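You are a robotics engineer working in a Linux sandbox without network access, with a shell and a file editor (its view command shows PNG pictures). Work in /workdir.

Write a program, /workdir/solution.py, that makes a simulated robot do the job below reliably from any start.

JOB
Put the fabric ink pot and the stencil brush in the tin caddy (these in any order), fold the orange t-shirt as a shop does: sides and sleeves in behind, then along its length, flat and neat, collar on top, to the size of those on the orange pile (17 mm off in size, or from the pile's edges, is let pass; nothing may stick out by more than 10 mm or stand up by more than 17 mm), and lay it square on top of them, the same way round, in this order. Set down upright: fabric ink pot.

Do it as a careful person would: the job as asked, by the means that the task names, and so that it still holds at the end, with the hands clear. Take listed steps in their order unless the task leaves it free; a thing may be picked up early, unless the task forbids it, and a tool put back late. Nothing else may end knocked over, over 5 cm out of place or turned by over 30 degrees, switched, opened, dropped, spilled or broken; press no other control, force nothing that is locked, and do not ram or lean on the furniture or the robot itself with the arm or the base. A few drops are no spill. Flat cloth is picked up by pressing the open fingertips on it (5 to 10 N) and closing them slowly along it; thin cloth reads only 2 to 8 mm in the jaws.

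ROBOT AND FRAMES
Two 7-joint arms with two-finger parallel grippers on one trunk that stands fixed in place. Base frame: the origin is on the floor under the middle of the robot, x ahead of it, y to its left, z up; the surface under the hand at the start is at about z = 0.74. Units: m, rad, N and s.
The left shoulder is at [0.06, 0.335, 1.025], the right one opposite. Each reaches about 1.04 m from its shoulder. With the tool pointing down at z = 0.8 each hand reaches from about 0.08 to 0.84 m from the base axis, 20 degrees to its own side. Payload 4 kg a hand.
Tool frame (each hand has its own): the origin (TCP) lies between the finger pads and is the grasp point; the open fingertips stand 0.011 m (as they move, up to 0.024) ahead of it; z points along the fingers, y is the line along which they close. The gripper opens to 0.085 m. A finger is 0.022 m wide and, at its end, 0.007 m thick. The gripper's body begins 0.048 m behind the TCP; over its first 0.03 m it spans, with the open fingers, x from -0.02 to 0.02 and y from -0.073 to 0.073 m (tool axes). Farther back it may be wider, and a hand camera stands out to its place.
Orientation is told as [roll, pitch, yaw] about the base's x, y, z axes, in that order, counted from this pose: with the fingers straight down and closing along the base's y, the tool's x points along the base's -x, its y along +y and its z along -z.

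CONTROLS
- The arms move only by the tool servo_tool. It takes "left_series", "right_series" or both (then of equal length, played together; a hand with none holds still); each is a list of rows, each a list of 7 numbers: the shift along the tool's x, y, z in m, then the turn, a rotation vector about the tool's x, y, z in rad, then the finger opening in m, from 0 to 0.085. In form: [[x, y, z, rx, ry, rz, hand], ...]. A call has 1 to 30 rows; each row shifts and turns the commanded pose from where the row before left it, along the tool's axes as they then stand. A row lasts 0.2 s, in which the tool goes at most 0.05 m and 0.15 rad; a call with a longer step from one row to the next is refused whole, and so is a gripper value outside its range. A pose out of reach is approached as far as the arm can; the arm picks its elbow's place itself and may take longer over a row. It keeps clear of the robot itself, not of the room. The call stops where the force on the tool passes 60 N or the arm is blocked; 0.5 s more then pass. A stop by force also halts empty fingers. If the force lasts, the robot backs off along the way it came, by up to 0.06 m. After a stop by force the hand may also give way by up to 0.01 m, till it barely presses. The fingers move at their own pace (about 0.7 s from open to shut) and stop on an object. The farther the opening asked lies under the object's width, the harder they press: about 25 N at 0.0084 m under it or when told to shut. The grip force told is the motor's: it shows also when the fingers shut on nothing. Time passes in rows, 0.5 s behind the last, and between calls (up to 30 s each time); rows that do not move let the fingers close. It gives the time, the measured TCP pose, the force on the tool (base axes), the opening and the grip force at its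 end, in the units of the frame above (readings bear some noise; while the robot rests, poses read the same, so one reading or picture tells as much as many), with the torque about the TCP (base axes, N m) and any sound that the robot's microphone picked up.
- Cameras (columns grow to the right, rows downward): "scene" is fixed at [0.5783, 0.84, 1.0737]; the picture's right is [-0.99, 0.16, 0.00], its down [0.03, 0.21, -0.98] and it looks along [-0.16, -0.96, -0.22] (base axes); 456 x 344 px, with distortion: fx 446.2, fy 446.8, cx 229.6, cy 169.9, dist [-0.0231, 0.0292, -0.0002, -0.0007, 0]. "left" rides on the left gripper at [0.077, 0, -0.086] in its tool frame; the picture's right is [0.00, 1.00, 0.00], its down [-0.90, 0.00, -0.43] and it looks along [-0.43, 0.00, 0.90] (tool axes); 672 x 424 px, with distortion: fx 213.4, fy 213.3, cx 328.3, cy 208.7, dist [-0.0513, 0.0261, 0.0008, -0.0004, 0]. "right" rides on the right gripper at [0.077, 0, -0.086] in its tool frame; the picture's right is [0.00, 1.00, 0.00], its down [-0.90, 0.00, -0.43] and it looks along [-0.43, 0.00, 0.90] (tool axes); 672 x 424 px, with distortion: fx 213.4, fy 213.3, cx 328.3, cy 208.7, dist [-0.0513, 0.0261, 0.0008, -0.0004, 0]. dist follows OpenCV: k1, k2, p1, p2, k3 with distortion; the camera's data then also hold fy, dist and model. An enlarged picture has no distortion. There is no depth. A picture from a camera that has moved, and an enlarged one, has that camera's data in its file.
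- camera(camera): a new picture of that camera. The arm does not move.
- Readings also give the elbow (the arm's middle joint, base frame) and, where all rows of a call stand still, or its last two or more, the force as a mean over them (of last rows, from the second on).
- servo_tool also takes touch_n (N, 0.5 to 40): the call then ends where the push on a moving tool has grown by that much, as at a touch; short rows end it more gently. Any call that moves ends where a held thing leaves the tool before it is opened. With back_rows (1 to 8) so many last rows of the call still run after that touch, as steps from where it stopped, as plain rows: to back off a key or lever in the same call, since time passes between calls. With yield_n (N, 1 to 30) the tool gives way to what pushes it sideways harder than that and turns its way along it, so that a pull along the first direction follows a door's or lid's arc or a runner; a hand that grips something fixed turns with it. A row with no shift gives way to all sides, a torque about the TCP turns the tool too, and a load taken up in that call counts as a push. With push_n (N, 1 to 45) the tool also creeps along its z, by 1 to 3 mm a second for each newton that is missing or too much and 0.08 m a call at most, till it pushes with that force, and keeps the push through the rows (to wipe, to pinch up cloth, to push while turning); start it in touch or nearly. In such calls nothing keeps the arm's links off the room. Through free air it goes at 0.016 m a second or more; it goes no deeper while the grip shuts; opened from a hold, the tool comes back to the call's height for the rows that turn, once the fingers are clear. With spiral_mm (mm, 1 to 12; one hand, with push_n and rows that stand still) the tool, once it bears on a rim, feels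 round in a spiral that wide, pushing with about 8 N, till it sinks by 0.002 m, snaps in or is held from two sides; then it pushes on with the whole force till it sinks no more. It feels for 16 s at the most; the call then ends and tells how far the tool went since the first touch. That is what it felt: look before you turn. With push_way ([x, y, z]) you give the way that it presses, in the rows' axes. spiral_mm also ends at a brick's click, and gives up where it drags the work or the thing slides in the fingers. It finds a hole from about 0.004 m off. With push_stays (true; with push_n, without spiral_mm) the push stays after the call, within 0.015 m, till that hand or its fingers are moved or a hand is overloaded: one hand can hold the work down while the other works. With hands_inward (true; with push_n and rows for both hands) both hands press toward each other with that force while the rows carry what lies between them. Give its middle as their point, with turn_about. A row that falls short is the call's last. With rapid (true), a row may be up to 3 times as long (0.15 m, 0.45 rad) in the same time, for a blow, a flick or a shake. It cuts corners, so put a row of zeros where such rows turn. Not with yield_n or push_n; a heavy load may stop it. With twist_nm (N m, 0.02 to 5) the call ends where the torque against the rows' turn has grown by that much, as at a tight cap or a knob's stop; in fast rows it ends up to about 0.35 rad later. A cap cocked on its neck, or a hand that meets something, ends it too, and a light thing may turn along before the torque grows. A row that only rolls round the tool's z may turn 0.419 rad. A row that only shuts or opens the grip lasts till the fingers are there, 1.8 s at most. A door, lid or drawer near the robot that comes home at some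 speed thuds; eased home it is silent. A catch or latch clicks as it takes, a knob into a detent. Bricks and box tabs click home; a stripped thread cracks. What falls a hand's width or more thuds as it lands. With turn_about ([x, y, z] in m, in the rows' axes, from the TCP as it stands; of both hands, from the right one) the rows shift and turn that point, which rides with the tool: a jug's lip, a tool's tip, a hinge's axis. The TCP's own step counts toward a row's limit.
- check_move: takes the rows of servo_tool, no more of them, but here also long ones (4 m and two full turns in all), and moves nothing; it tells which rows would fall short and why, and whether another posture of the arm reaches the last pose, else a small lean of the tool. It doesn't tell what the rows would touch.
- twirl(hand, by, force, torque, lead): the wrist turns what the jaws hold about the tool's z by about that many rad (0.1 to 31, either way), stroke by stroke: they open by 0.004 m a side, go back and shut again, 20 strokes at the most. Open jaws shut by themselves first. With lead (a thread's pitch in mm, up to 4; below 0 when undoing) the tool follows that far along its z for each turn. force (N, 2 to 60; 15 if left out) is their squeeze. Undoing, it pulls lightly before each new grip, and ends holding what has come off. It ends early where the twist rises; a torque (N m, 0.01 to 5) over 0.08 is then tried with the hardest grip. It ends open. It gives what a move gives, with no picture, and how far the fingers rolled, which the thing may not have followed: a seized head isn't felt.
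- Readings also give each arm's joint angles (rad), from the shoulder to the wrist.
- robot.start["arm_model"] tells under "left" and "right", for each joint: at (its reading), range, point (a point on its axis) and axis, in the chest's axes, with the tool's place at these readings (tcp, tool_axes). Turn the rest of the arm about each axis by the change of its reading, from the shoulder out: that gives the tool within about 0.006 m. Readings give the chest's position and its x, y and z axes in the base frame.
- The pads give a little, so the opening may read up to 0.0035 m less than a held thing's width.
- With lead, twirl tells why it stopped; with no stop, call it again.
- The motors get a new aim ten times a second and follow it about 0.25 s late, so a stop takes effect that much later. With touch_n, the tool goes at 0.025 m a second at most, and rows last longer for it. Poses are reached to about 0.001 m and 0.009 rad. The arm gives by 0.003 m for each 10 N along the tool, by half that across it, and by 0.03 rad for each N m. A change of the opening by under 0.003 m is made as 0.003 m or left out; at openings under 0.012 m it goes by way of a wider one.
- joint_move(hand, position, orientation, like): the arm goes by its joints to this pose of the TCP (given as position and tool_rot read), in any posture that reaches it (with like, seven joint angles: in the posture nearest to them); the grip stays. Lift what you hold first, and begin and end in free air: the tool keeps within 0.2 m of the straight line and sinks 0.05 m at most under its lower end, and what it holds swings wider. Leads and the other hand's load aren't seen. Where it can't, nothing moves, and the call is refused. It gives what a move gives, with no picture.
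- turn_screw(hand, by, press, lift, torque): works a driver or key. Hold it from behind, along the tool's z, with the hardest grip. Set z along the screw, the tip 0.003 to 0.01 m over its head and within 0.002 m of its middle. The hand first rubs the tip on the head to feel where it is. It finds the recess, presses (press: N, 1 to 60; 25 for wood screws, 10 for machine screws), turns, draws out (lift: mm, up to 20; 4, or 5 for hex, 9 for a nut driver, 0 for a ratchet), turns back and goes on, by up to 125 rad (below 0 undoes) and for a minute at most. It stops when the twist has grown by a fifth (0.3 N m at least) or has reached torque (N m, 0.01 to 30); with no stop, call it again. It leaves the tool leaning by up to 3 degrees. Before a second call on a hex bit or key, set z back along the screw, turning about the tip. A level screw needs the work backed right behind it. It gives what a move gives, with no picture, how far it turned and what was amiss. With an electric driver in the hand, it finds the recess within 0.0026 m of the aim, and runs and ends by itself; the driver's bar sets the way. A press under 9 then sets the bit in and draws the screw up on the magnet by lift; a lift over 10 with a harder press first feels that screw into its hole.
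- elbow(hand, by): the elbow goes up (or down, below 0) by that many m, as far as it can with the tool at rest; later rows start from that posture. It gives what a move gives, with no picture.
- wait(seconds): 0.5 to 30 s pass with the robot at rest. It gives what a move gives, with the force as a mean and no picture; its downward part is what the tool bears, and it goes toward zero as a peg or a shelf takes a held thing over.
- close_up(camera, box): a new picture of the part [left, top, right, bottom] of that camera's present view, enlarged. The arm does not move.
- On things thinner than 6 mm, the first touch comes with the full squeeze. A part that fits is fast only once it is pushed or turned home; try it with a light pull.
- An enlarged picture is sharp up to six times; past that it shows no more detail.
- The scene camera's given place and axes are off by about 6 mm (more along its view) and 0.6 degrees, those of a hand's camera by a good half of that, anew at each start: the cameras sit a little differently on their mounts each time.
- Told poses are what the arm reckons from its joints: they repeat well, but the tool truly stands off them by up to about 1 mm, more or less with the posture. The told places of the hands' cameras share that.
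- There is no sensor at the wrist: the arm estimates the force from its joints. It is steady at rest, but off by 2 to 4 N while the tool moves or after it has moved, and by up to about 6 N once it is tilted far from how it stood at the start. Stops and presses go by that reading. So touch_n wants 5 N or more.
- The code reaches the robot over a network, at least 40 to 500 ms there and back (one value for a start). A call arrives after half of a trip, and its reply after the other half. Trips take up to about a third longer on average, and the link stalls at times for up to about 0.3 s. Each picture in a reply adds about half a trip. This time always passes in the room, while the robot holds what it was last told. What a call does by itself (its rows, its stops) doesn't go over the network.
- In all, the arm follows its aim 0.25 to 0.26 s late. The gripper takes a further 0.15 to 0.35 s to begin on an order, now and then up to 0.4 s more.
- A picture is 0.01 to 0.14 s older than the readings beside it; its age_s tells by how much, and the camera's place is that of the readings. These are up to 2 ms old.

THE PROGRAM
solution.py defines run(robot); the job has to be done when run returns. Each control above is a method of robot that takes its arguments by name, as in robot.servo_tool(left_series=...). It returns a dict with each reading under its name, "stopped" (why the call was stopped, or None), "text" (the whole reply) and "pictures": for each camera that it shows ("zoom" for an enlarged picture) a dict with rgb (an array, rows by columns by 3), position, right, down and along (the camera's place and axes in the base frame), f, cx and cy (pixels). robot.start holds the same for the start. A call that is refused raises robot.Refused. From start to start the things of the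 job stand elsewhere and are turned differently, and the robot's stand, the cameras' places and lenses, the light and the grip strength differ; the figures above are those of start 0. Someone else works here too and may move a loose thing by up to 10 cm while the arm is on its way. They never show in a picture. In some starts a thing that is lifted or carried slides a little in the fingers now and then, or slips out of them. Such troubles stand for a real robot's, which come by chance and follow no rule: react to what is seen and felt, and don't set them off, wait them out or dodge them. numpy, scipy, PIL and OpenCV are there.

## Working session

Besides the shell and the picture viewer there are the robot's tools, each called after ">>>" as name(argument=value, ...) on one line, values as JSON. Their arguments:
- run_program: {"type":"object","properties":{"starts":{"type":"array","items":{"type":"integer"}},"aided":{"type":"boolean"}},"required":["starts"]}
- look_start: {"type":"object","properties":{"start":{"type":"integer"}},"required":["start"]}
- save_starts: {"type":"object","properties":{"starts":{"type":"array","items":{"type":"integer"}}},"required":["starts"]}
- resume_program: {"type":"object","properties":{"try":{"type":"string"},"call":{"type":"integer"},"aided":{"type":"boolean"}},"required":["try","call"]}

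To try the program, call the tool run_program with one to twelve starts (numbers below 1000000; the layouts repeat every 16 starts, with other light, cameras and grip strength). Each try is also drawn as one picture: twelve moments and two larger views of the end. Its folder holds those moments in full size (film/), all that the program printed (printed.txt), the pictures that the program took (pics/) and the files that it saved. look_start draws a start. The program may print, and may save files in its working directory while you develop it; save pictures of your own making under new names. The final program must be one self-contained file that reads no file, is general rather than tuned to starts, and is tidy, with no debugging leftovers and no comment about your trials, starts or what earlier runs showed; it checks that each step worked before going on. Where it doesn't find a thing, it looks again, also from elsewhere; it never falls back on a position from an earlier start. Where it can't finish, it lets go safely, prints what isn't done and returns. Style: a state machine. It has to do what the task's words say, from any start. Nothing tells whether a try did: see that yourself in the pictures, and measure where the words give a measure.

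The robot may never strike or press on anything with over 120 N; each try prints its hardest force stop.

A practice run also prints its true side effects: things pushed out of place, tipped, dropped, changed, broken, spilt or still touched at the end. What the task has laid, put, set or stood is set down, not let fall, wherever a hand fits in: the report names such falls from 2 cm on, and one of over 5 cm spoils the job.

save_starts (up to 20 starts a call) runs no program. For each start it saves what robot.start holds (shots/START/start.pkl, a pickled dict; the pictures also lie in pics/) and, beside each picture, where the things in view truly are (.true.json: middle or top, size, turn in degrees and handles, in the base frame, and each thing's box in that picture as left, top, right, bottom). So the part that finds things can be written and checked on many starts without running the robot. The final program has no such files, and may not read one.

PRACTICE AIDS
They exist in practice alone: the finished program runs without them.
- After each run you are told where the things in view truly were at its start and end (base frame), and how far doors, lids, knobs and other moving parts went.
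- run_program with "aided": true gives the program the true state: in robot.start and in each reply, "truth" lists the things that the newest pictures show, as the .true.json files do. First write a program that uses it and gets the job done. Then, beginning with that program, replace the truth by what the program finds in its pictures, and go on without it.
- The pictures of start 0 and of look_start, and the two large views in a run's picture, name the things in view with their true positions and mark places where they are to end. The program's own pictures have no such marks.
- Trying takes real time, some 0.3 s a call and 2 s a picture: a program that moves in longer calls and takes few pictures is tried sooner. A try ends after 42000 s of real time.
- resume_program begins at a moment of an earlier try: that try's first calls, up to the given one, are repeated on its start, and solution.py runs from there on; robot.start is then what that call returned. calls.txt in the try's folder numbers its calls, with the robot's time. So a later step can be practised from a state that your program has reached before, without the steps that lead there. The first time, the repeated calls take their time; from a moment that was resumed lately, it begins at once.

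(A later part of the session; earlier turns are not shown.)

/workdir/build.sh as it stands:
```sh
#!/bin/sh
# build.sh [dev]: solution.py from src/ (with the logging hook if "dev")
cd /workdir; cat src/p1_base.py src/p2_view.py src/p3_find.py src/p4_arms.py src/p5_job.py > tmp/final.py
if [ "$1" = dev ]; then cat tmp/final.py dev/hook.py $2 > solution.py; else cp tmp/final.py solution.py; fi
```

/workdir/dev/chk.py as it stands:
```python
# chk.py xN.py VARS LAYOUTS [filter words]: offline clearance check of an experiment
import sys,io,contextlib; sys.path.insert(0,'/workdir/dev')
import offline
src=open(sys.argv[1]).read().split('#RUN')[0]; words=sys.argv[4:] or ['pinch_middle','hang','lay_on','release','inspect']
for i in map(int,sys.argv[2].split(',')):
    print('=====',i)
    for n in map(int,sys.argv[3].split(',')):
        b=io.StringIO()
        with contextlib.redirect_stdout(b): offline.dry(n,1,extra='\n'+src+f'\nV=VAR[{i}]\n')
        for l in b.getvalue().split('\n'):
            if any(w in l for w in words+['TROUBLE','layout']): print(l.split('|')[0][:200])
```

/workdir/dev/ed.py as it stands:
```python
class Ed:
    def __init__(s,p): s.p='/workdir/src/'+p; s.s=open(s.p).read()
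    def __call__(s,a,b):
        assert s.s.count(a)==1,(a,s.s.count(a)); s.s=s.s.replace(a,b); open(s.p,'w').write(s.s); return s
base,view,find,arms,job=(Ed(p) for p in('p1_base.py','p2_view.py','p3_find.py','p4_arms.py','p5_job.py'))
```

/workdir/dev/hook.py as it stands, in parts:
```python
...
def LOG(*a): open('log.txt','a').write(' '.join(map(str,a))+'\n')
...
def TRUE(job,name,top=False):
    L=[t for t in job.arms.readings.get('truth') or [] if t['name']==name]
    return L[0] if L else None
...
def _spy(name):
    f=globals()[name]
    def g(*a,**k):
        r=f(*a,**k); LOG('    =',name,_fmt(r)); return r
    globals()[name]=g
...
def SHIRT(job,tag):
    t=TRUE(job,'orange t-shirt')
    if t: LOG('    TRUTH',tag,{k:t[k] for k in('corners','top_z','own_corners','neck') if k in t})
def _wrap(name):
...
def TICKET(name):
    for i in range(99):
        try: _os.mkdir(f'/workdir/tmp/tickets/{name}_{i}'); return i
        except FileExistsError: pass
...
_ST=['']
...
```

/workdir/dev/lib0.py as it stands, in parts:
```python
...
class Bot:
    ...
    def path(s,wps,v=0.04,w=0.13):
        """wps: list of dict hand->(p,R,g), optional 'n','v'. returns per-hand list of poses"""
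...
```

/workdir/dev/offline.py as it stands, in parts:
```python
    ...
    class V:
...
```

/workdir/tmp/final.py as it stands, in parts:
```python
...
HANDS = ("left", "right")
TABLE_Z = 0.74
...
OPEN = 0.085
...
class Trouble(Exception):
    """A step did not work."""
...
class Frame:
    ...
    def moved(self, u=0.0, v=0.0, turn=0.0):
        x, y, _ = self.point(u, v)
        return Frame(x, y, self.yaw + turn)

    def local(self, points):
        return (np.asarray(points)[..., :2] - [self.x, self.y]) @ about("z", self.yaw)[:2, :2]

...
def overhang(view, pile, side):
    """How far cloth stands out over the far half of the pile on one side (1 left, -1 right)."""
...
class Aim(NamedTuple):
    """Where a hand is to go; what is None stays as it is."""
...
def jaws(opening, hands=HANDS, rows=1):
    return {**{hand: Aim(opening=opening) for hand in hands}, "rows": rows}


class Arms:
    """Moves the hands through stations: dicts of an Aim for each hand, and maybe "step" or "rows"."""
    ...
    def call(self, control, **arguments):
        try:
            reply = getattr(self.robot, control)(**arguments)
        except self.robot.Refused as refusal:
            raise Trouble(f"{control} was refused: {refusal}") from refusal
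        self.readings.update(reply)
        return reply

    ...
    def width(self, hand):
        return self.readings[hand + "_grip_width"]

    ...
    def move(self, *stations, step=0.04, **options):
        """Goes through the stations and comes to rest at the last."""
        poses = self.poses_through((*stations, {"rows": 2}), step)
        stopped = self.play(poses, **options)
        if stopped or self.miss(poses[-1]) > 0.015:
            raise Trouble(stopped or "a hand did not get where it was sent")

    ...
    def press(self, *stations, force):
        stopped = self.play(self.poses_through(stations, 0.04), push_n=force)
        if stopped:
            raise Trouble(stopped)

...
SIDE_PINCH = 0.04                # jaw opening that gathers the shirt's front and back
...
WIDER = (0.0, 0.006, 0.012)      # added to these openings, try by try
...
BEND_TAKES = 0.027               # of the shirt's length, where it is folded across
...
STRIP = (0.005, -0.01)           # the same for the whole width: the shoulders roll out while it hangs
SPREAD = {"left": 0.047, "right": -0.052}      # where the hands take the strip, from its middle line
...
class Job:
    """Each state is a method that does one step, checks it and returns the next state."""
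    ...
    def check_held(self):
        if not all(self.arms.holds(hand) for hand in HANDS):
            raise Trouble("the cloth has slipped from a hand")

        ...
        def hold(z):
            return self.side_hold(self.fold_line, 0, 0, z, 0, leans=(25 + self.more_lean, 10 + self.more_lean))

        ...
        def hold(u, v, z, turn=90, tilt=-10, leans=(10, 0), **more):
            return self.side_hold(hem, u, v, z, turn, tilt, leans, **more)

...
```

View /workdir/tmp/m.png

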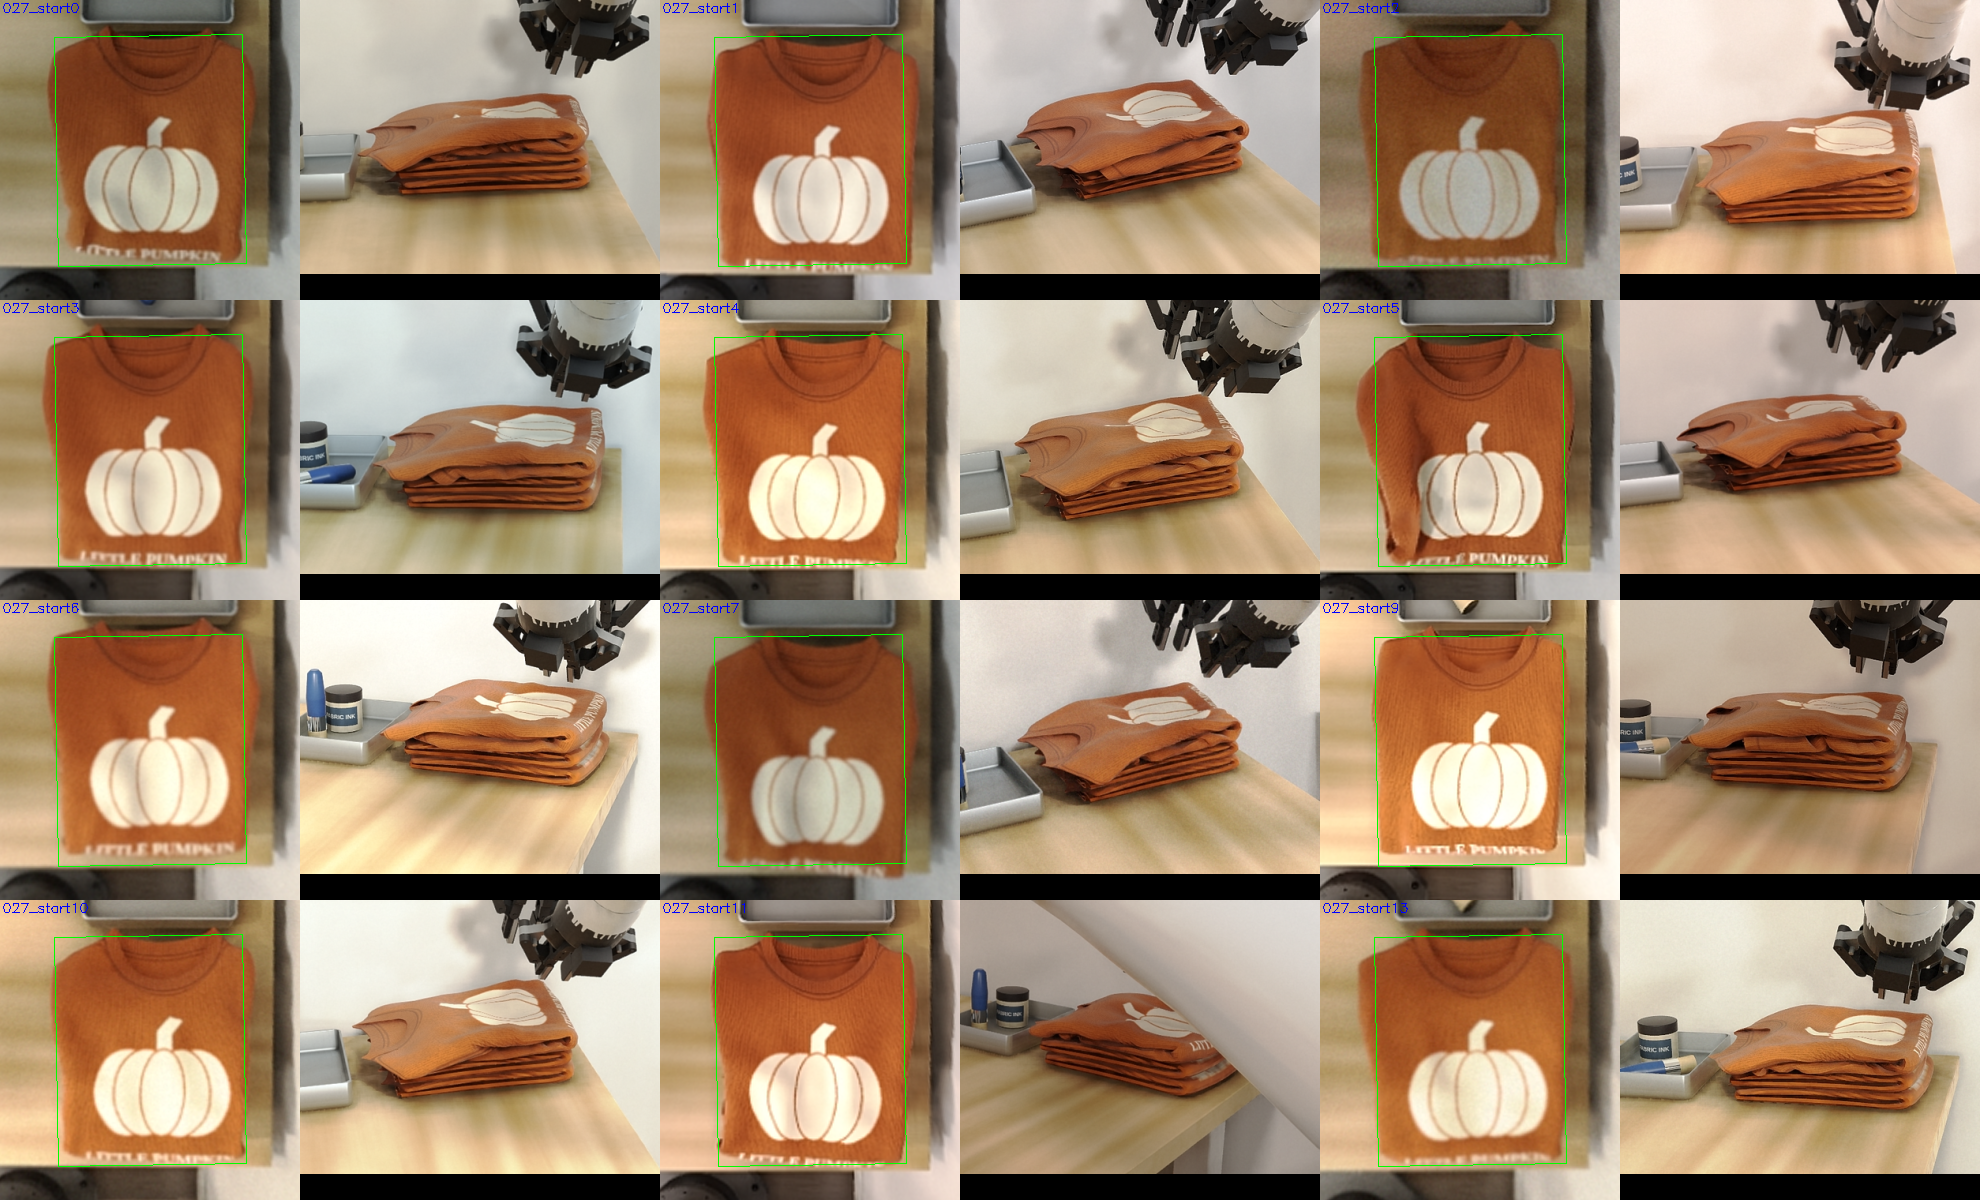

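```bash
cd /workdir; cat dev/mem.py; python3 dev/mem.py 026 027; cat dev/strips.py
```

```text
import sys,glob,re,ast,numpy as np; sys.path.insert(0,'/workdir/dev')
from ev import pile
def loc(p,x,y,a):
    a=np.radians(a); return (np.array(p)[...,:2]-[x,y])@np.array([[np.cos(a),-np.sin(a)],[np.sin(a),np.cos(a)]])*1e3
rows=[]
for run in sys.argv[1:]:
  for d in sorted(glob.glob(f'runs/{run}_start*'),key=lambda s:int(s.split('start')[1])):
    s=int(d.split('start')[1]); px,py,yaw=pile(s); L=open(d+'/log.txt').read()
    T={k:ast.literal_eval(t) for k,t in re.findall(r'TRUTH (\w+) (.*)',L)}
    st=re.findall(r'measure_strip \((\S+),(\S+),(\S+)\) (\S+)x(\S+)',L)
    if not st or 'inspect' not in T or 'pinch_middle' not in T: continue
    x,y,a,l,w=map(float,st[-1])
    def m(t,x,y,a):
        c=loc(t['corners'],x,y,a); k=lambda su,sv:c[np.argmax(c@[su,sv])][1]; n=loc(t['neck'],x,y,a)[1]; o=loc(t['own_corners'],x,y,a)[:,1]
        return [n,k(1,1)-n,k(1,-1)-n,o[3]-n,o[2]-n]
    A=m(T['pinch_middle'],x,y,a); B=m(T['inspect'],px,py,yaw)
    p=re.findall(r'TRACK pinched \[\[.*?\]\] \[\[\S+, (\S+),',L); pn=float(p[0]) if p else loc(T['pinched']['neck'],x,y,a)[1] if 'pinched' in T else np.nan
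    print(run,'%2d'%s,'strip neck %4.0f L %4.0f R %4.0f tipL %4.0f tipR %4.0f'%tuple(A),'| pinched neck %4.0f'%pn,'| final neck %4.0f L %4.0f R %4.0f tipL %4.0f tipR %4.0f'%tuple(B),re.findall(r'PINCH pinch_middle (\S+ \S+)',L)[0],L.count("{'push_n': 8}"),(re.findall(r'VAR \d+ (.*)',L) or [''])[0])
026  0 strip neck    7 L   80 R  -77 tipL  -57 tipR   47 | pinched neck  nan | final neck   -3 L   99 R  -98 tipL  -19 tipR   38 0.0068 0.0076 1 ('hop', 0.047, -0.052, 0.01)
026  1 strip neck    0 L   89 R  -88 tipL  -61 tipR   57 | pinched neck  nan | final neck  -16 L   99 R  -88 tipL  -17 tipR   57 0.0061 0.0085 1 ('hop', 0.047, -0.052, 0.01)
026  2 strip neck    2 L   72 R  -81 tipL  -59 tipR   62 | pinched neck  nan | final neck  -13 L   88 R  -97 tipL  -12 tipR   53 0.0068 0.0088 1 ('hop', 0.047, -0.052, 0.01)
026  3 strip neck   10 L   77 R  -98 tipL  -68 tipR   42 | pinched neck  nan | final neck   -2 L   86 R  -99 tipL  -20 tipR   39 0.0077 0.0077 1 ('tent', 0.037, -0.045, 0.0)
026  4 strip neck   -3 L   89 R  -75 tipL  -63 tipR   55 | pinched neck  nan | final neck   -9 L  115 R  -87 tipL   -7 tipR   54 0.0073 0.0097 1 ('tent', 0.037, -0.045, 0.0)
026  5 strip neck   13 L   79 R -100 tipL  -74 tipR   40 | pinched neck  nan | final neck    9 L  106 R -109 tipL  -17 tipR   16 0.006 0.0064 1 ('hop', 0.037, -0.045, 0.0)
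026  6 strip neck   -3 L   89 R  -76 tipL  -42 tipR   53 | pinched neck  nan | final neck   -2 L  124 R  -89 tipL   12 tipR   45 0.0068 0.0068 3 ('hop', 0.037, -0.045, 0.0)
026  7 strip neck   10 L   77 R  -99 tipL  -73 tipR   44 | pinched neck  nan | final neck   24 L   85 R -119 tipL  -33 tipR   -0 0.0081 0.0075 1 ('tent', 0.037, -0.045, 0.0)
026  9 strip neck    4 L   55 R  -90 tipL  -65 tipR   52 | pinched neck  nan | final neck   10 L   96 R  -96 tipL  -36 tipR   18 0.0083 0.0048 1 ('hop', 0.037, -0.045, 0.0)
026 10 strip neck    5 L   81 R  -87 tipL  -58 tipR   44 | pinched neck  nan | final neck  -21 L   98 R  -90 tipL    7 tipR   45 0.0056 0.0072 1 ('tent', 0.037, -0.045, 0.0)
026 11 strip neck   -2 L   89 R  -84 tipL  -56 tipR   63 | pinched neck  nan | final neck   -3 L   98 R  -88 tipL  -27 tipR   54 0.0068 0.0068 1 ('hop', 0.037, -0.045, 0.0)
026 13 strip neck    2 L   78 R  -77 tipL  -66 tipR   59 | pinched neck  nan | final neck   -9 L   98 R  -81 tipL   -6 tipR   53 0.0059 0.0074 1 ('hop', 0.047, -0.052, 0.01)
027  0 strip neck    9 L   80 R  -80 tipL  -74 tipR   44 | pinched neck  nan | final neck   -7 L  109 R  -91 tipL  -12 tipR   38 0.0076 0.0068 1 0.044
027  1 strip neck    2 L   85 R  -86 tipL  -59 tipR   53 | pinched neck  nan | final neck  -10 L  108 R  -98 tipL   -2 tipR   50 0.0075 0.0085 1 0.04
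027  2 strip neck   -2 L   89 R  -85 tipL  -56 tipR   61 | pinched neck  nan | final neck    2 L   98 R  -91 tipL  -16 tipR   45 0.006 0.0077 1 0.044
027  3 strip neck    6 L   79 R  -83 tipL  -57 tipR   49 | pinched neck  nan | final neck   -0 L   99 R -102 tipL  -17 tipR   25 0.0077 0.0077 1 0.044
027  4 strip neck    0 L   87 R  -88 tipL  -66 tipR   50 | pinched neck  nan | final neck  -18 L  120 R  -90 tipL    9 tipR   64 0.0059 0.0077 1 0.04
027  5 strip neck   10 L   72 R  -96 tipL  -70 tipR   50 | pinched neck  nan | final neck    6 L  110 R  -99 tipL   -9 tipR   18 0.0072 0.0072 1 0.04
027  6 strip neck    4 L   87 R  -84 tipL  -63 tipR   55 | pinched neck  nan | final neck   -1 L   98 R  -98 tipL  -18 tipR   29 0.0068 0.0064 1 0.04
027  7 strip neck    4 L   80 R  -77 tipL  -69 tipR   51 | pinched neck  nan | final neck  -11 L  118 R  -97 tipL    4 tipR   38 0.0073 0.0073 1 0.04
027  9 strip neck   -2 L   89 R  -80 tipL  -55 tipR   62 | pinched neck  nan | final neck  -12 L   97 R  -90 tipL    2 tipR   49 0.0061 0.0067 1 0.044
027 10 strip neck    2 L   89 R  -93 tipL  -62 tipR   58 | pinched neck  nan | final neck  -12 L  117 R  -88 tipL   12 tipR   56 0.0072 0.0072 1 0.04
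027 11 strip neck    3 L   81 R  -86 tipL  -67 tipR   60 | pinched neck  nan | final neck  -10 L  107 R  -96 tipL  -18 tipR   34 0.0072 0.0076 1 0.044
027 13 strip neck    1 L   89 R  -86 tipL  -59 tipR   60 | pinched neck  nan | final neck   -8 L  119 R  -99 tipL    2 tipR   46 0.007 0.0062 1 0.044
import sys,glob,re,cv2,numpy as np; sys.path.insert(0,'/workdir/dev')
from util import *
def pic_after(d,state,cam='right'):
    L=open(d+'/log.txt').read(); i=L.index('STATE '+state); n=len(re.findall(r'camera '+cam,L[:i]))
    return sorted(glob.glob(f'{d}/pics/*_{cam}.png'))[n+1]
T=[]
for a in sys.argv[1:]:
    r,s=a.split(':'); d=f'runs/{r}_start{s}'; oy=-0.05*(int(s)%16 in(5,10)); ox=0.05*(int(s)%16==13); col=[]
    for st,x1 in(('pinch_second_side',0.79),('pinch_middle',0.66)):
        col.append(ortho(loadpic(pic_after(d,st)),0.748,0.40+ox,x1+ox,-0.27+oy,0.2399+oy,0.00125))
    im=np.vstack([c[:,:408] for c in col]).copy(); cv2.putText(im,a,(2,14),0,0.5,(0,0,255),1); T.append(im[:520])
T=[np.pad(t,((0,520-t.shape[0]),(0,0),(0,0))) for t in T]; T+=[np.zeros_like(T[0])]*(-len(T)%4)
save('tmp/m.png',np.vstack([np.hstack(T[i:i+4]) for i in range(0,len(T),4)]))
```

```bash
cd /workdir
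python3 - <<'E'
import re,ast,glob,numpy as np
for run in('025','026'):
  for d in sorted(glob.glob(f'runs/{run}_start*')):
    L=open(d+'/log.txt').read(); o=[]
    for tag,a,b,c in re.findall(r'TRACK (\w+) (\[\[.*?\]\]) (\[\[.*?\]\]) (\[\[.*?\]\])',L):
        a,b,c=(np.array(ast.literal_eval(x)) for x in(a,b,c)); n=b[0,1]; k=lambda su,sv:c[np.argmax(c[:,:2]@[su,sv])][1]
        if tag in('climbed','laid'): o.append('%s neck %3d L %3d R %4d tipL %3d tipR %3d hem %3d %3d'%(tag,n,k(1,1)-n,k(1,-1)-n,a[3,1]-n,a[2,1]-n,a[0,1],a[1,1]))
    print(d[5:],' | '.join(o),(re.findall(r'VAR \d+ (.*)',L) or [''])[0])
E
sed -i 's/ortho(loadpic(pic_after(d,st)),0.748,0.40+ox,x1+ox,-0.27+oy,0.2399+oy,0.00125)/ortho(loadpic(pic_after(d,st)),0.748,0.40+ox,x1+ox,-0.165+oy,0.3449+oy,0.00125)/' dev/strips.py; python3 dev/strips.py 027:5 027:7 027:13 027:4 027:2 027:3 027:9 027:11
```

```text
025_start0 climbed neck   0 L  89 R  -85 tipL -51 tipR  47 hem  54 -53 ('rapid', 0.0, 0.222)
025_start1 climbed neck  -1 L  95 R  -87 tipL -49 tipR  55 hem  69 -58 ('pivot', 0.0, 0.17)
025_start10 climbed neck  -1 L  97 R  -61 tipL -44 tipR  48 hem  53 -55 ('light', 0.0, 0.195)
025_start11 climbed neck  -4 L 107 R  -85 tipL -24 tipR  62 hem  62 -43 ('rapid', 0.0, 0.222)
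025_start13 climbed neck   5 L 100 R  -79 tipL -40 tipR  56 hem  66 -65 ('pivot', 0.0, 0.17)
025_start2 climbed neck   8 L  94 R  -96 tipL -46 tipR  49 hem  70 -53 ('hop', 0.35, 0.222)
025_start3 climbed neck   5 L  98 R  -86 tipL -46 tipR  49 hem  80 -47 ('hop', 0.0, 0.222)
025_start4 climbed neck   2 L  97 R  -87 tipL -47 tipR  46 hem  65 -58 ('pivot', 0.0, 0.145)
025_start5 climbed neck  -2 L  89 R  -61 tipL -44 tipR  49 hem  50 -42 ('hop', 0.35, 0.222)
025_start6 climbed neck  -5 L  98 R  -87 tipL -26 tipR  62 hem  65 -43 ('light', 0.0, 0.195)
025_start7 climbed neck  -7 L 116 R  -72 tipL -17 tipR  67 hem  81 -26 ('hop', 0.0, 0.222)
025_start9 climbed neck  -4 L  98 R  -79 tipL -37 tipR  64 hem  61 -30 ('pivot', 0.0, 0.145)
026_start0 climbed neck  -6 L  88 R  -80 tipL -48 tipR  51 hem  50 -72 | laid neck  -1 L  99 R  -98 tipL -18 tipR  38 hem  86 -53 ('hop', 0.047, -0.052, 0.01)
026_start1 climbed neck -15 L  97 R  -87 tipL -41 tipR  67 hem  51 -56 | laid neck -16 L  99 R  -89 tipL -17 tipR  57 hem  50 -49 ('hop', 0.047, -0.052, 0.01)
026_start10 laid neck -18 L  98 R  -89 tipL   7 tipR  44 hem  47 -63 ('tent', 0.037, -0.045, 0.0)
026_start11 climbed neck -12 L  90 R  -85 tipL -35 tipR  66 hem  55 -41 | laid neck  -3 L  99 R  -87 tipL -25 tipR  55 hem  76 -43 ('hop', 0.037, -0.045, 0.0)
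026_start13 climbed neck -11 L  80 R  -78 tipL -28 tipR  64 hem  55 -54 | laid neck  -8 L  98 R  -81 tipL  -5 tipR  54 hem  71 -42 ('hop', 0.047, -0.052, 0.01)
026_start2 climbed neck -28 L  90 R  -54 tipL -23 tipR  73 hem  45 -59 | laid neck -13 L  89 R  -96 tipL -11 tipR  53 hem  55 -46 ('hop', 0.047, -0.052, 0.01)
026_start3 laid neck  -2 L  86 R  -97 tipL -18 tipR  40 hem  84 -54 ('tent', 0.037, -0.045, 0.0)
026_start4 laid neck  -8 L 116 R  -87 tipL  -7 tipR  55 hem  54 -67 ('tent', 0.037, -0.045, 0.0)
026_start5 climbed neck   9 L  87 R  -97 tipL -51 tipR  42 hem  61 -44 | laid neck  11 L 107 R -109 tipL -17 tipR  16 hem  92 -69 ('hop', 0.037, -0.045, 0.0)
026_start6 climbed neck   0 L  99 R  -72 tipL -20 tipR  62 hem  91 -54 | laid neck  -2 L 124 R  -88 tipL  13 tipR  46 hem 102 -35 ('hop', 0.037, -0.045, 0.0)
026_start7 laid neck  26 L  85 R -119 tipL -33 tipR   0 hem  75 -44 ('tent', 0.037, -0.045, 0.0)
026_start9 climbed neck  11 L 123 R  -85 tipL -59 tipR  54 hem 116  -6 | laid neck  10 L 100 R  -93 tipL -34 tipR  20 hem 110 -14 ('hop', 0.037, -0.045, 0.0)
```

View /workdir/tmp/m.png

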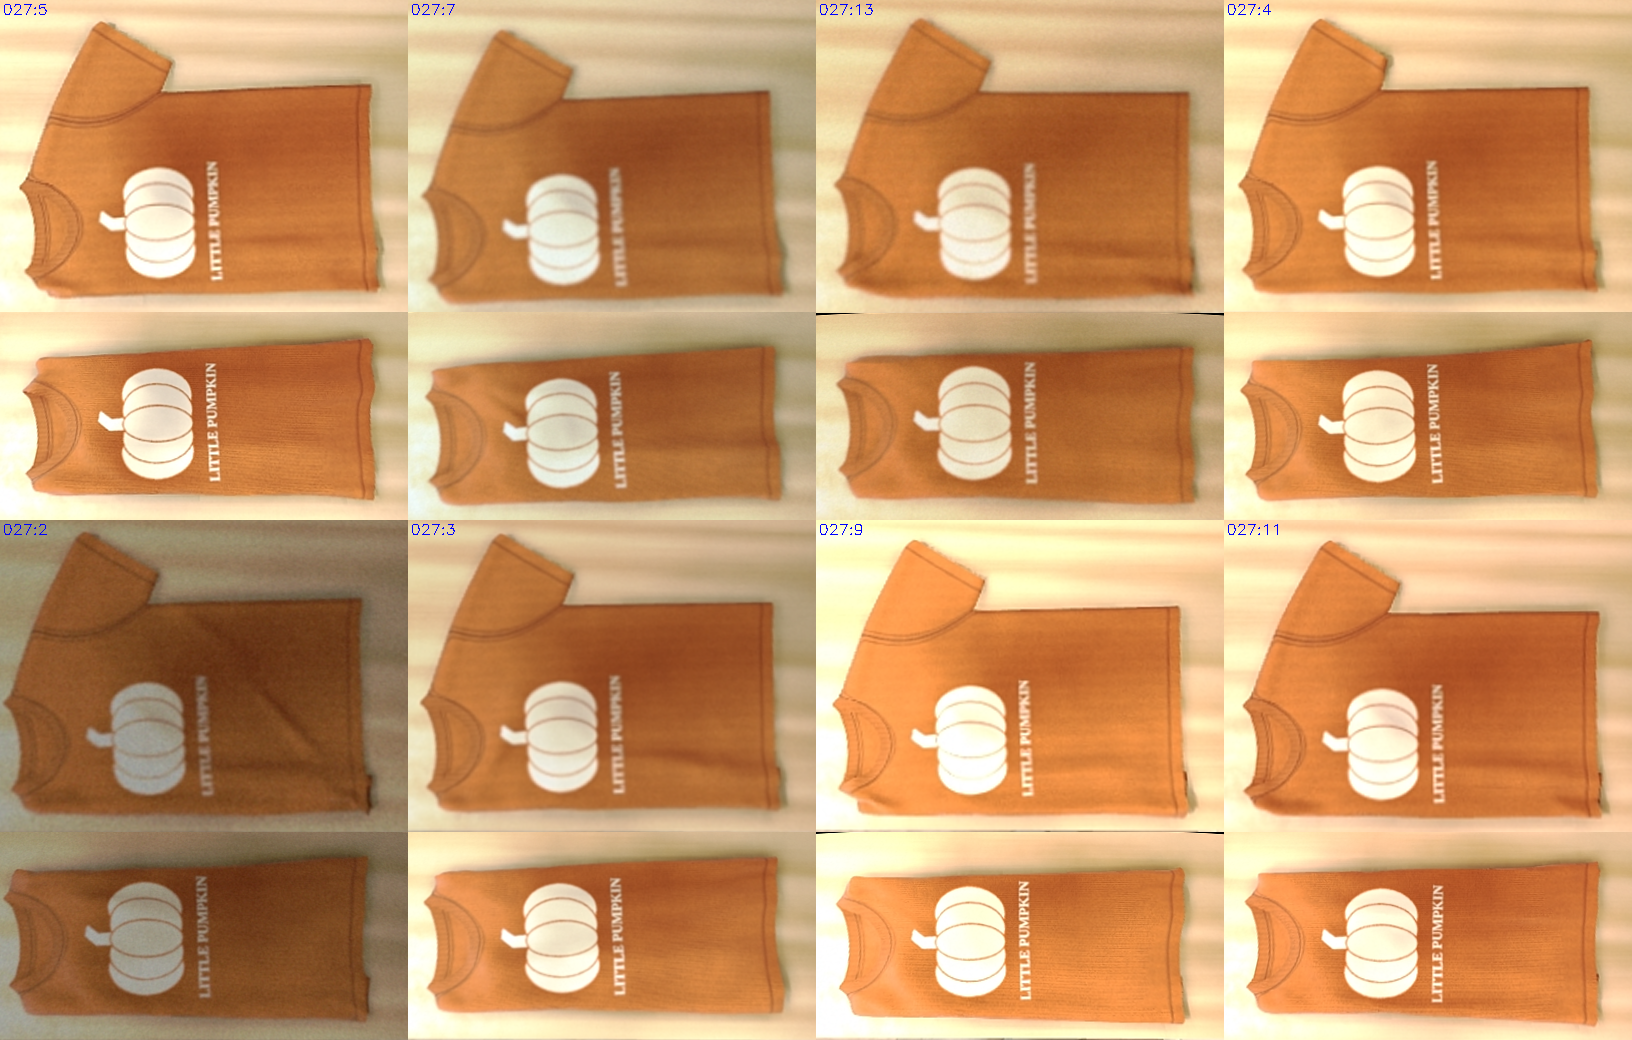

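```bash
cd /workdir; grep -n "VAR\|T1\|T2" dev/x7.py | head; python3 dev/mem.py 023 | cut -c1-200; sed -n 1,40p dev/sim.py | head -70
```

```text
1:T1=((0.004,-0.006),(0.005,-0.010)); T2=((0.004,-0.012),(0.005,-0.018))
5:VAR=[(T1,'turn'),(T1,'straight'),(T1,'left'),(T2,'straight')]
30:    i=TICKET('x7'); V=VAR[i%len(VAR)]; LOG('VAR',i,('T1' if V[0]==T1 else 'T2',V[1])); (FIRST_FOLD,STRIP),LIFT=V
023  0 strip neck   10 L   77 R  -87 tipL  -85 tipR   55 | pinched neck   26 | final neck   19 L   75 R  -95 tipL  -46 tipR   16 0.0076 0.0076 3 ('T2', 'straight')
023  1 strip neck   -1 L   84 R  -84 tipL  -60 tipR   63 | pinched neck  -11 | final neck    1 L  120 R  -93 tipL    5 tipR   42 0.0068 0.0075 1 ('T1', 'left')
023  2 strip neck   10 L   77 R  -98 tipL  -69 tipR   45 | pinched neck    8 | final neck   15 L   91 R  -94 tipL   -8 tipR   15 0.0068 0.0048 3 ('T1', 'turn')
023  3 strip neck    7 L   79 R  -85 tipL  -76 tipR   57 | pinched neck    9 | final neck   18 L   93 R  -98 tipL  -48 tipR   44 0.0072 0.0077 1 ('T2', 'straight')
023  4 strip neck   -1 L   90 R  -76 tipL  -63 tipR   63 | pinched neck   -6 | final neck   -2 L  107 R  -77 tipL    3 tipR   30 0.0068 0.0084 1 ('T1', 'left')
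023  5 strip neck   12 L   77 R  -99 tipL  -69 tipR   43 | pinched neck    5 | final neck   -3 L  100 R  -94 tipL    3 tipR   38 0.0064 0.0068 1 ('T1', 'left')
023  6 strip neck    6 L   81 R  -96 tipL  -32 tipR   46 | pinched neck   -3 | final neck    3 L  102 R -106 tipL   -8 tipR   30 0.0072 0.0068 3 ('T1', 'straight')
023  7 strip neck    3 L   85 R  -87 tipL  -58 tipR   45 | pinched neck  -11 | final neck  -10 L  101 R  -91 tipL   11 tipR   41 0.0073 0.0083 1 ('T1', 'straight')
023  9 strip neck   -0 L   87 R  -90 tipL  -63 tipR   57 | pinched neck    9 | final neck    2 L   97 R  -92 tipL   -3 tipR   40 0.0061 0.0067 1 ('T1', 'turn')
023 10 strip neck    6 L   55 R  -90 tipL  -78 tipR   60 | pinched neck   -5 | final neck    3 L  106 R  -97 tipL   -9 tipR   52 0.0059 0.0072 1 ('T2', 'straight')
023 11 strip neck    2 L   81 R  -85 tipL  -22 tipR   53 | pinched neck   -6 | final neck    0 L  104 R  -95 tipL    5 tipR   52 0.0068 0.0072 1 ('T1', 'turn')
023 13 strip neck    8 L   53 R  -99 tipL  -52 tipR   46 | pinched neck    3 | final neck    5 L   94 R  -99 tipL   -8 tipR   33 0.007 0.0062 3 ('T1', 'straight')
# offline servo model: run a program against a fake robot (kinematics only) and report clearances
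import numpy as np, cv2, pickle, sys
from scipy.spatial.transform import Rotation as Rot
R0=np.diag([-1.0,1.0,-1.0])
class Fake:
    class Refused(Exception): pass
    def __init__(s,n=1,verbose=True):
        s.start=pickle.load(open(f'/workdir/shots/{n}/start.pkl','rb')); s.M=s.start['arm_model']; s.C=np.array(s.start['chest position'])
        s.q={h:np.array(s.M[h]['at'],float) for h in s.M}; s.g={h:0.085 for h in s.M}; s.t=0; s.verbose=verbose; s.tag=''
    def fk(s,h,q):
        m=s.M[h]; R=np.eye(3); t=np.zeros(3); pts=[]; ax=[]
        for i in range(7):
            p=np.array(m['point'][i]); pts.append(R@p+t+s.C); ax.append(R@np.array(m['axis'][i]))
            Q=cv2.Rodrigues(np.array(m['axis'][i])*(q[i]-m['at'][i]))[0]
            t=R@(p-Q@p)+t; R=R@Q
        return R@np.array(m['tcp'])+t+s.C, R@np.array(m['tool_axes']).T, np.array(pts), np.array(ax)
    def track(s,h,p,R):
        q=s.q[h].copy(); lo,hi=np.array(s.M[h]['range']).T
        for _ in range(40):
            a,B,P,A=s.fk(h,q); e=np.r_[p-a,0.3*cv2.Rodrigues(R@B.T)[0].ravel()]
            if np.linalg.norm(e)<1e-4: break
            J=np.vstack([np.cross(A,a-P).T,0.3*A.T])
            q=np.clip(q+J.T@np.linalg.solve(J@J.T+1e-4*np.eye(6),e),lo,hi)
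        d=np.abs(q-s.q[h]).max(); s.q[h]=q; return np.linalg.norm(e),d
    def body(s,h):
        a,R,P,_=s.fk(h,s.q[h]); L=np.linspace(0,1,12)[:,None]
        arm=np.vstack([P[1]+L*(P[3]-P[1]),P[3]+L*(P[5]-P[3]),P[5]+L*(a-0.19*R[:,2]-P[5])])
        w=0.04+0.033*s.g[h]/0.085
        B=[(-.055,.04,-.02,.02,-.125,-.083),(0,.095,-.03,.03,-.115,-.083),(0,.085,-.045,.045,-.16,-.145),(-.02,.02,-w,w,-.08,-.02),(-.011,.011,-s.g[h]/2-.007,s.g[h]/2+.007,-.02,.0225),(-.04,.04,-.04,.04,-.19,-.06)]
        G=np.array([[x,y,z] for b in B for x in np.linspace(b[0],b[1],4) for y in np.linspace(b[2],b[3],3) for z in np.linspace(b[4],b[5],3)])
        return arm,G@R.T+a,P
    def stats(s,st):
        from scipy.spatial.distance import cdist
        (a,g,P),(b,k,Q)=s.body('left'),s.body('right')
        v={'arm':cdist(a,b).min(),'armgrip':min(cdist(a,k).min(),cdist(b,g).min()),'grip':cdist(g,k).min(),'wall':min(b[:,1].min()-0.055,k[:,1].min())-(getattr(s,'wall',-0.51)+0.51),
           'column':min(np.linalg.norm(x[6:,:2],axis=1).min() for x in(a,b))}
        for h in s.q:
            lo,hi=np.array(s.M[h]['range']).T; m=np.minimum(s.q[h]-lo,hi-s.q[h]); v[h[0]+'lim']=m.min(); v[h[0]+'q6']=abs(s.q[h][5])
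        for n,x in v.items(): st[n]=min(st.get(n,9),x)
    def reply(s,st=None):
```

```bash
cd /workdir; python3 - <<'E'
import sys; sys.path.insert(0,'dev')
from ed import *
job("BEND_TAKES = 0.027 ","BEND_TAKES = 0.022 ")
E
cat > dev/x12.py <<'E'
FIRST_FOLD=(0.004,-0.012); STRIP=(0.005,-0.020)
# name, extra left opening, left spread after the pinch, less lean at the pinch
VAR=[('A',0,0.047,0),('B',0.01,0.041,0),('C',0,0.047,21)]; V=VAR[0]
LESS=[0]; _mh=middle_hold
def middle_hold(frame,z,tilt=0.0,squeeze=0.0,leans=None,**k):
    if LESS[0] and leans is None: leans=(43-LESS[0],9-LESS[0])
    return _mh(frame,z,tilt,squeeze,leans,**k)
_pm=Job.pinch_middle
def _p(s):
    LESS[0]=V[3]
    if V[3]: SPREAD['left']=0.043; SPREAD['right']=-0.049
    r=_pm(s); SPREAD['left']=V[2] if not V[3] else 0.043; return r
_p.__name__='pinch_middle'; Job.pinch_middle=_p
def _pinch(self, hold, height, opening, reads, force):
    arms, hands = self.arms, HANDS
    extra={'left':V[1] if opening>0.06 else 0,'right':0}
    for wider in WIDER:
        op={h:min(OPEN,opening+wider+extra[h]) for h in HANDS}
        def only(z, **more):
            return {**{hand: hold(z)[hand]._replace(opening=op[hand]) for hand in hands}, **more}
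        J=lambda n:{**{h:Aim(opening=op[h]) for h in hands},'rows':n}
        arms.move(only(height + 0.04), only(height, step=0.02))
        arms.press(J(2), jaws(0.0, hands, rows=3), force=force)
        hands = [hand for hand in hands if arms.width(hand) < reads]
        if not hands or wider == WIDER[-1]: break
        arms.press(J(4), force=force)
    if any(arms.width(hand) < 0.75 * reads for hand in hands):
        raise Trouble("the fingers do not catch all the layers of the cloth")
Job.pinch=_pinch
def _d(self):
    crease, pile = self.crease, self.pile.frame
    TRACK(self,'pinched',crease)
    way = ((crease.moved(-0.02), 0.066, 0), (crease.moved(-0.08), 0.11, 0), (crease.moved(-0.14, -0.003, 4), 0.12, 0),
           (pile.moved(0.022, 0.19, 102), 0.12, -5), (pile.moved(0.04, 0.11, 94), 0.125, -12),
           (pile.moved(0.04, 0.04, 84), 0.14, -18), (pile.moved(0.035, 0.0, 80), 0.155, -20),
           (pile.moved(0.03, -0.024, 78), 0.168, -21))
    S=[]
    for (frame,z,tilt),k in zip(way,(1,1,1,1,1,0.8,0.6,0.45)):
        LESS[0]=V[3]*k; S.append(middle_hold(frame, TABLE_Z + z, tilt))
    LESS[0]=0
    self.arms.move(*S, step=0.028)
    self.check_held()
    TRACK(self,'climbed',way[-1][0])
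    self.target = pile.moved(u=0.0165 - self.pile.length / 2)
    return self.turn_onto_pile
_d.__name__='draw_onto_pile'; Job.draw_onto_pile=_d
def TRACK(*a): pass
#RUN
_wrap('draw_onto_pile'); _spy('overhang')
def TRACK(s,tag,frame):
    s.arms.call('camera',camera='scene'); t=TRUE(s,'orange t-shirt')
    if t:
        f=lambda p:np.c_[frame.local(np.array(p).reshape(-1,3)),np.array(p).reshape(-1,3)[:,2]-0.74]*1e3
        LOG('    TRACK',tag,f(t['own_corners']).round().astype(int).tolist(),f(t['neck']).round().astype(int).tolist(),f(t['corners']).round().astype(int).tolist(),t['top_z'],s.arms.width('left'),s.arms.width('right'))
_sq=Job.square_up
def _s(s):
    LOG('    HELD',s.arms.width('left'),s.arms.width('right'),'yaw',s.target.yaw-s.pile.frame.yaw)
    return _sq(s)
_s.__name__='square_up'; Job.square_up=_s
_lk=Arms.look
def _look(a,hand):
    v=_lk(a,hand)
    if _ST[0]=='square_up' and hand=='left': SHIRT(JOB,f'lay{JOB.layings}')
    return v
Arms.look=_look
def run(robot):
    global V,JOB
    i=TICKET('x12'); V=VAR[i%len(VAR)]; LOG('VAR',i,V)
    JOB=Job(robot); JOB.run()
E
./build.sh; python3 dev/chk.py dev/x12.py 0,1,2 0,5,13 draw turn_onto square release inspect pinch_middle; ./build.sh dev dev/x12.py; python3 -c "import solution"; ls tmp/tickets | grep x12
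```

```text
===== 0Traceback (most recent call last):
  File "/workdir/dev/chk.py", line 9, in <module>
    with contextlib.redirect_stdout(b): offline.dry(n,1,extra='\n'+src+f'\nV=VAR[{i}]\n')
                                        ~~~~~~~~~~~^^^^^^^^^^^^^^^^^^^^^^^^^^^^^^^^^^^^^^
  File "/workdir/dev/offline.py", line 27, in dry
    try: st=st()
            ~~^^
  File "<string>", line 1127, in square_up
  File "<string>", line 357, in overhang
AttributeError: 'V' object has no attribute 'sample'
```

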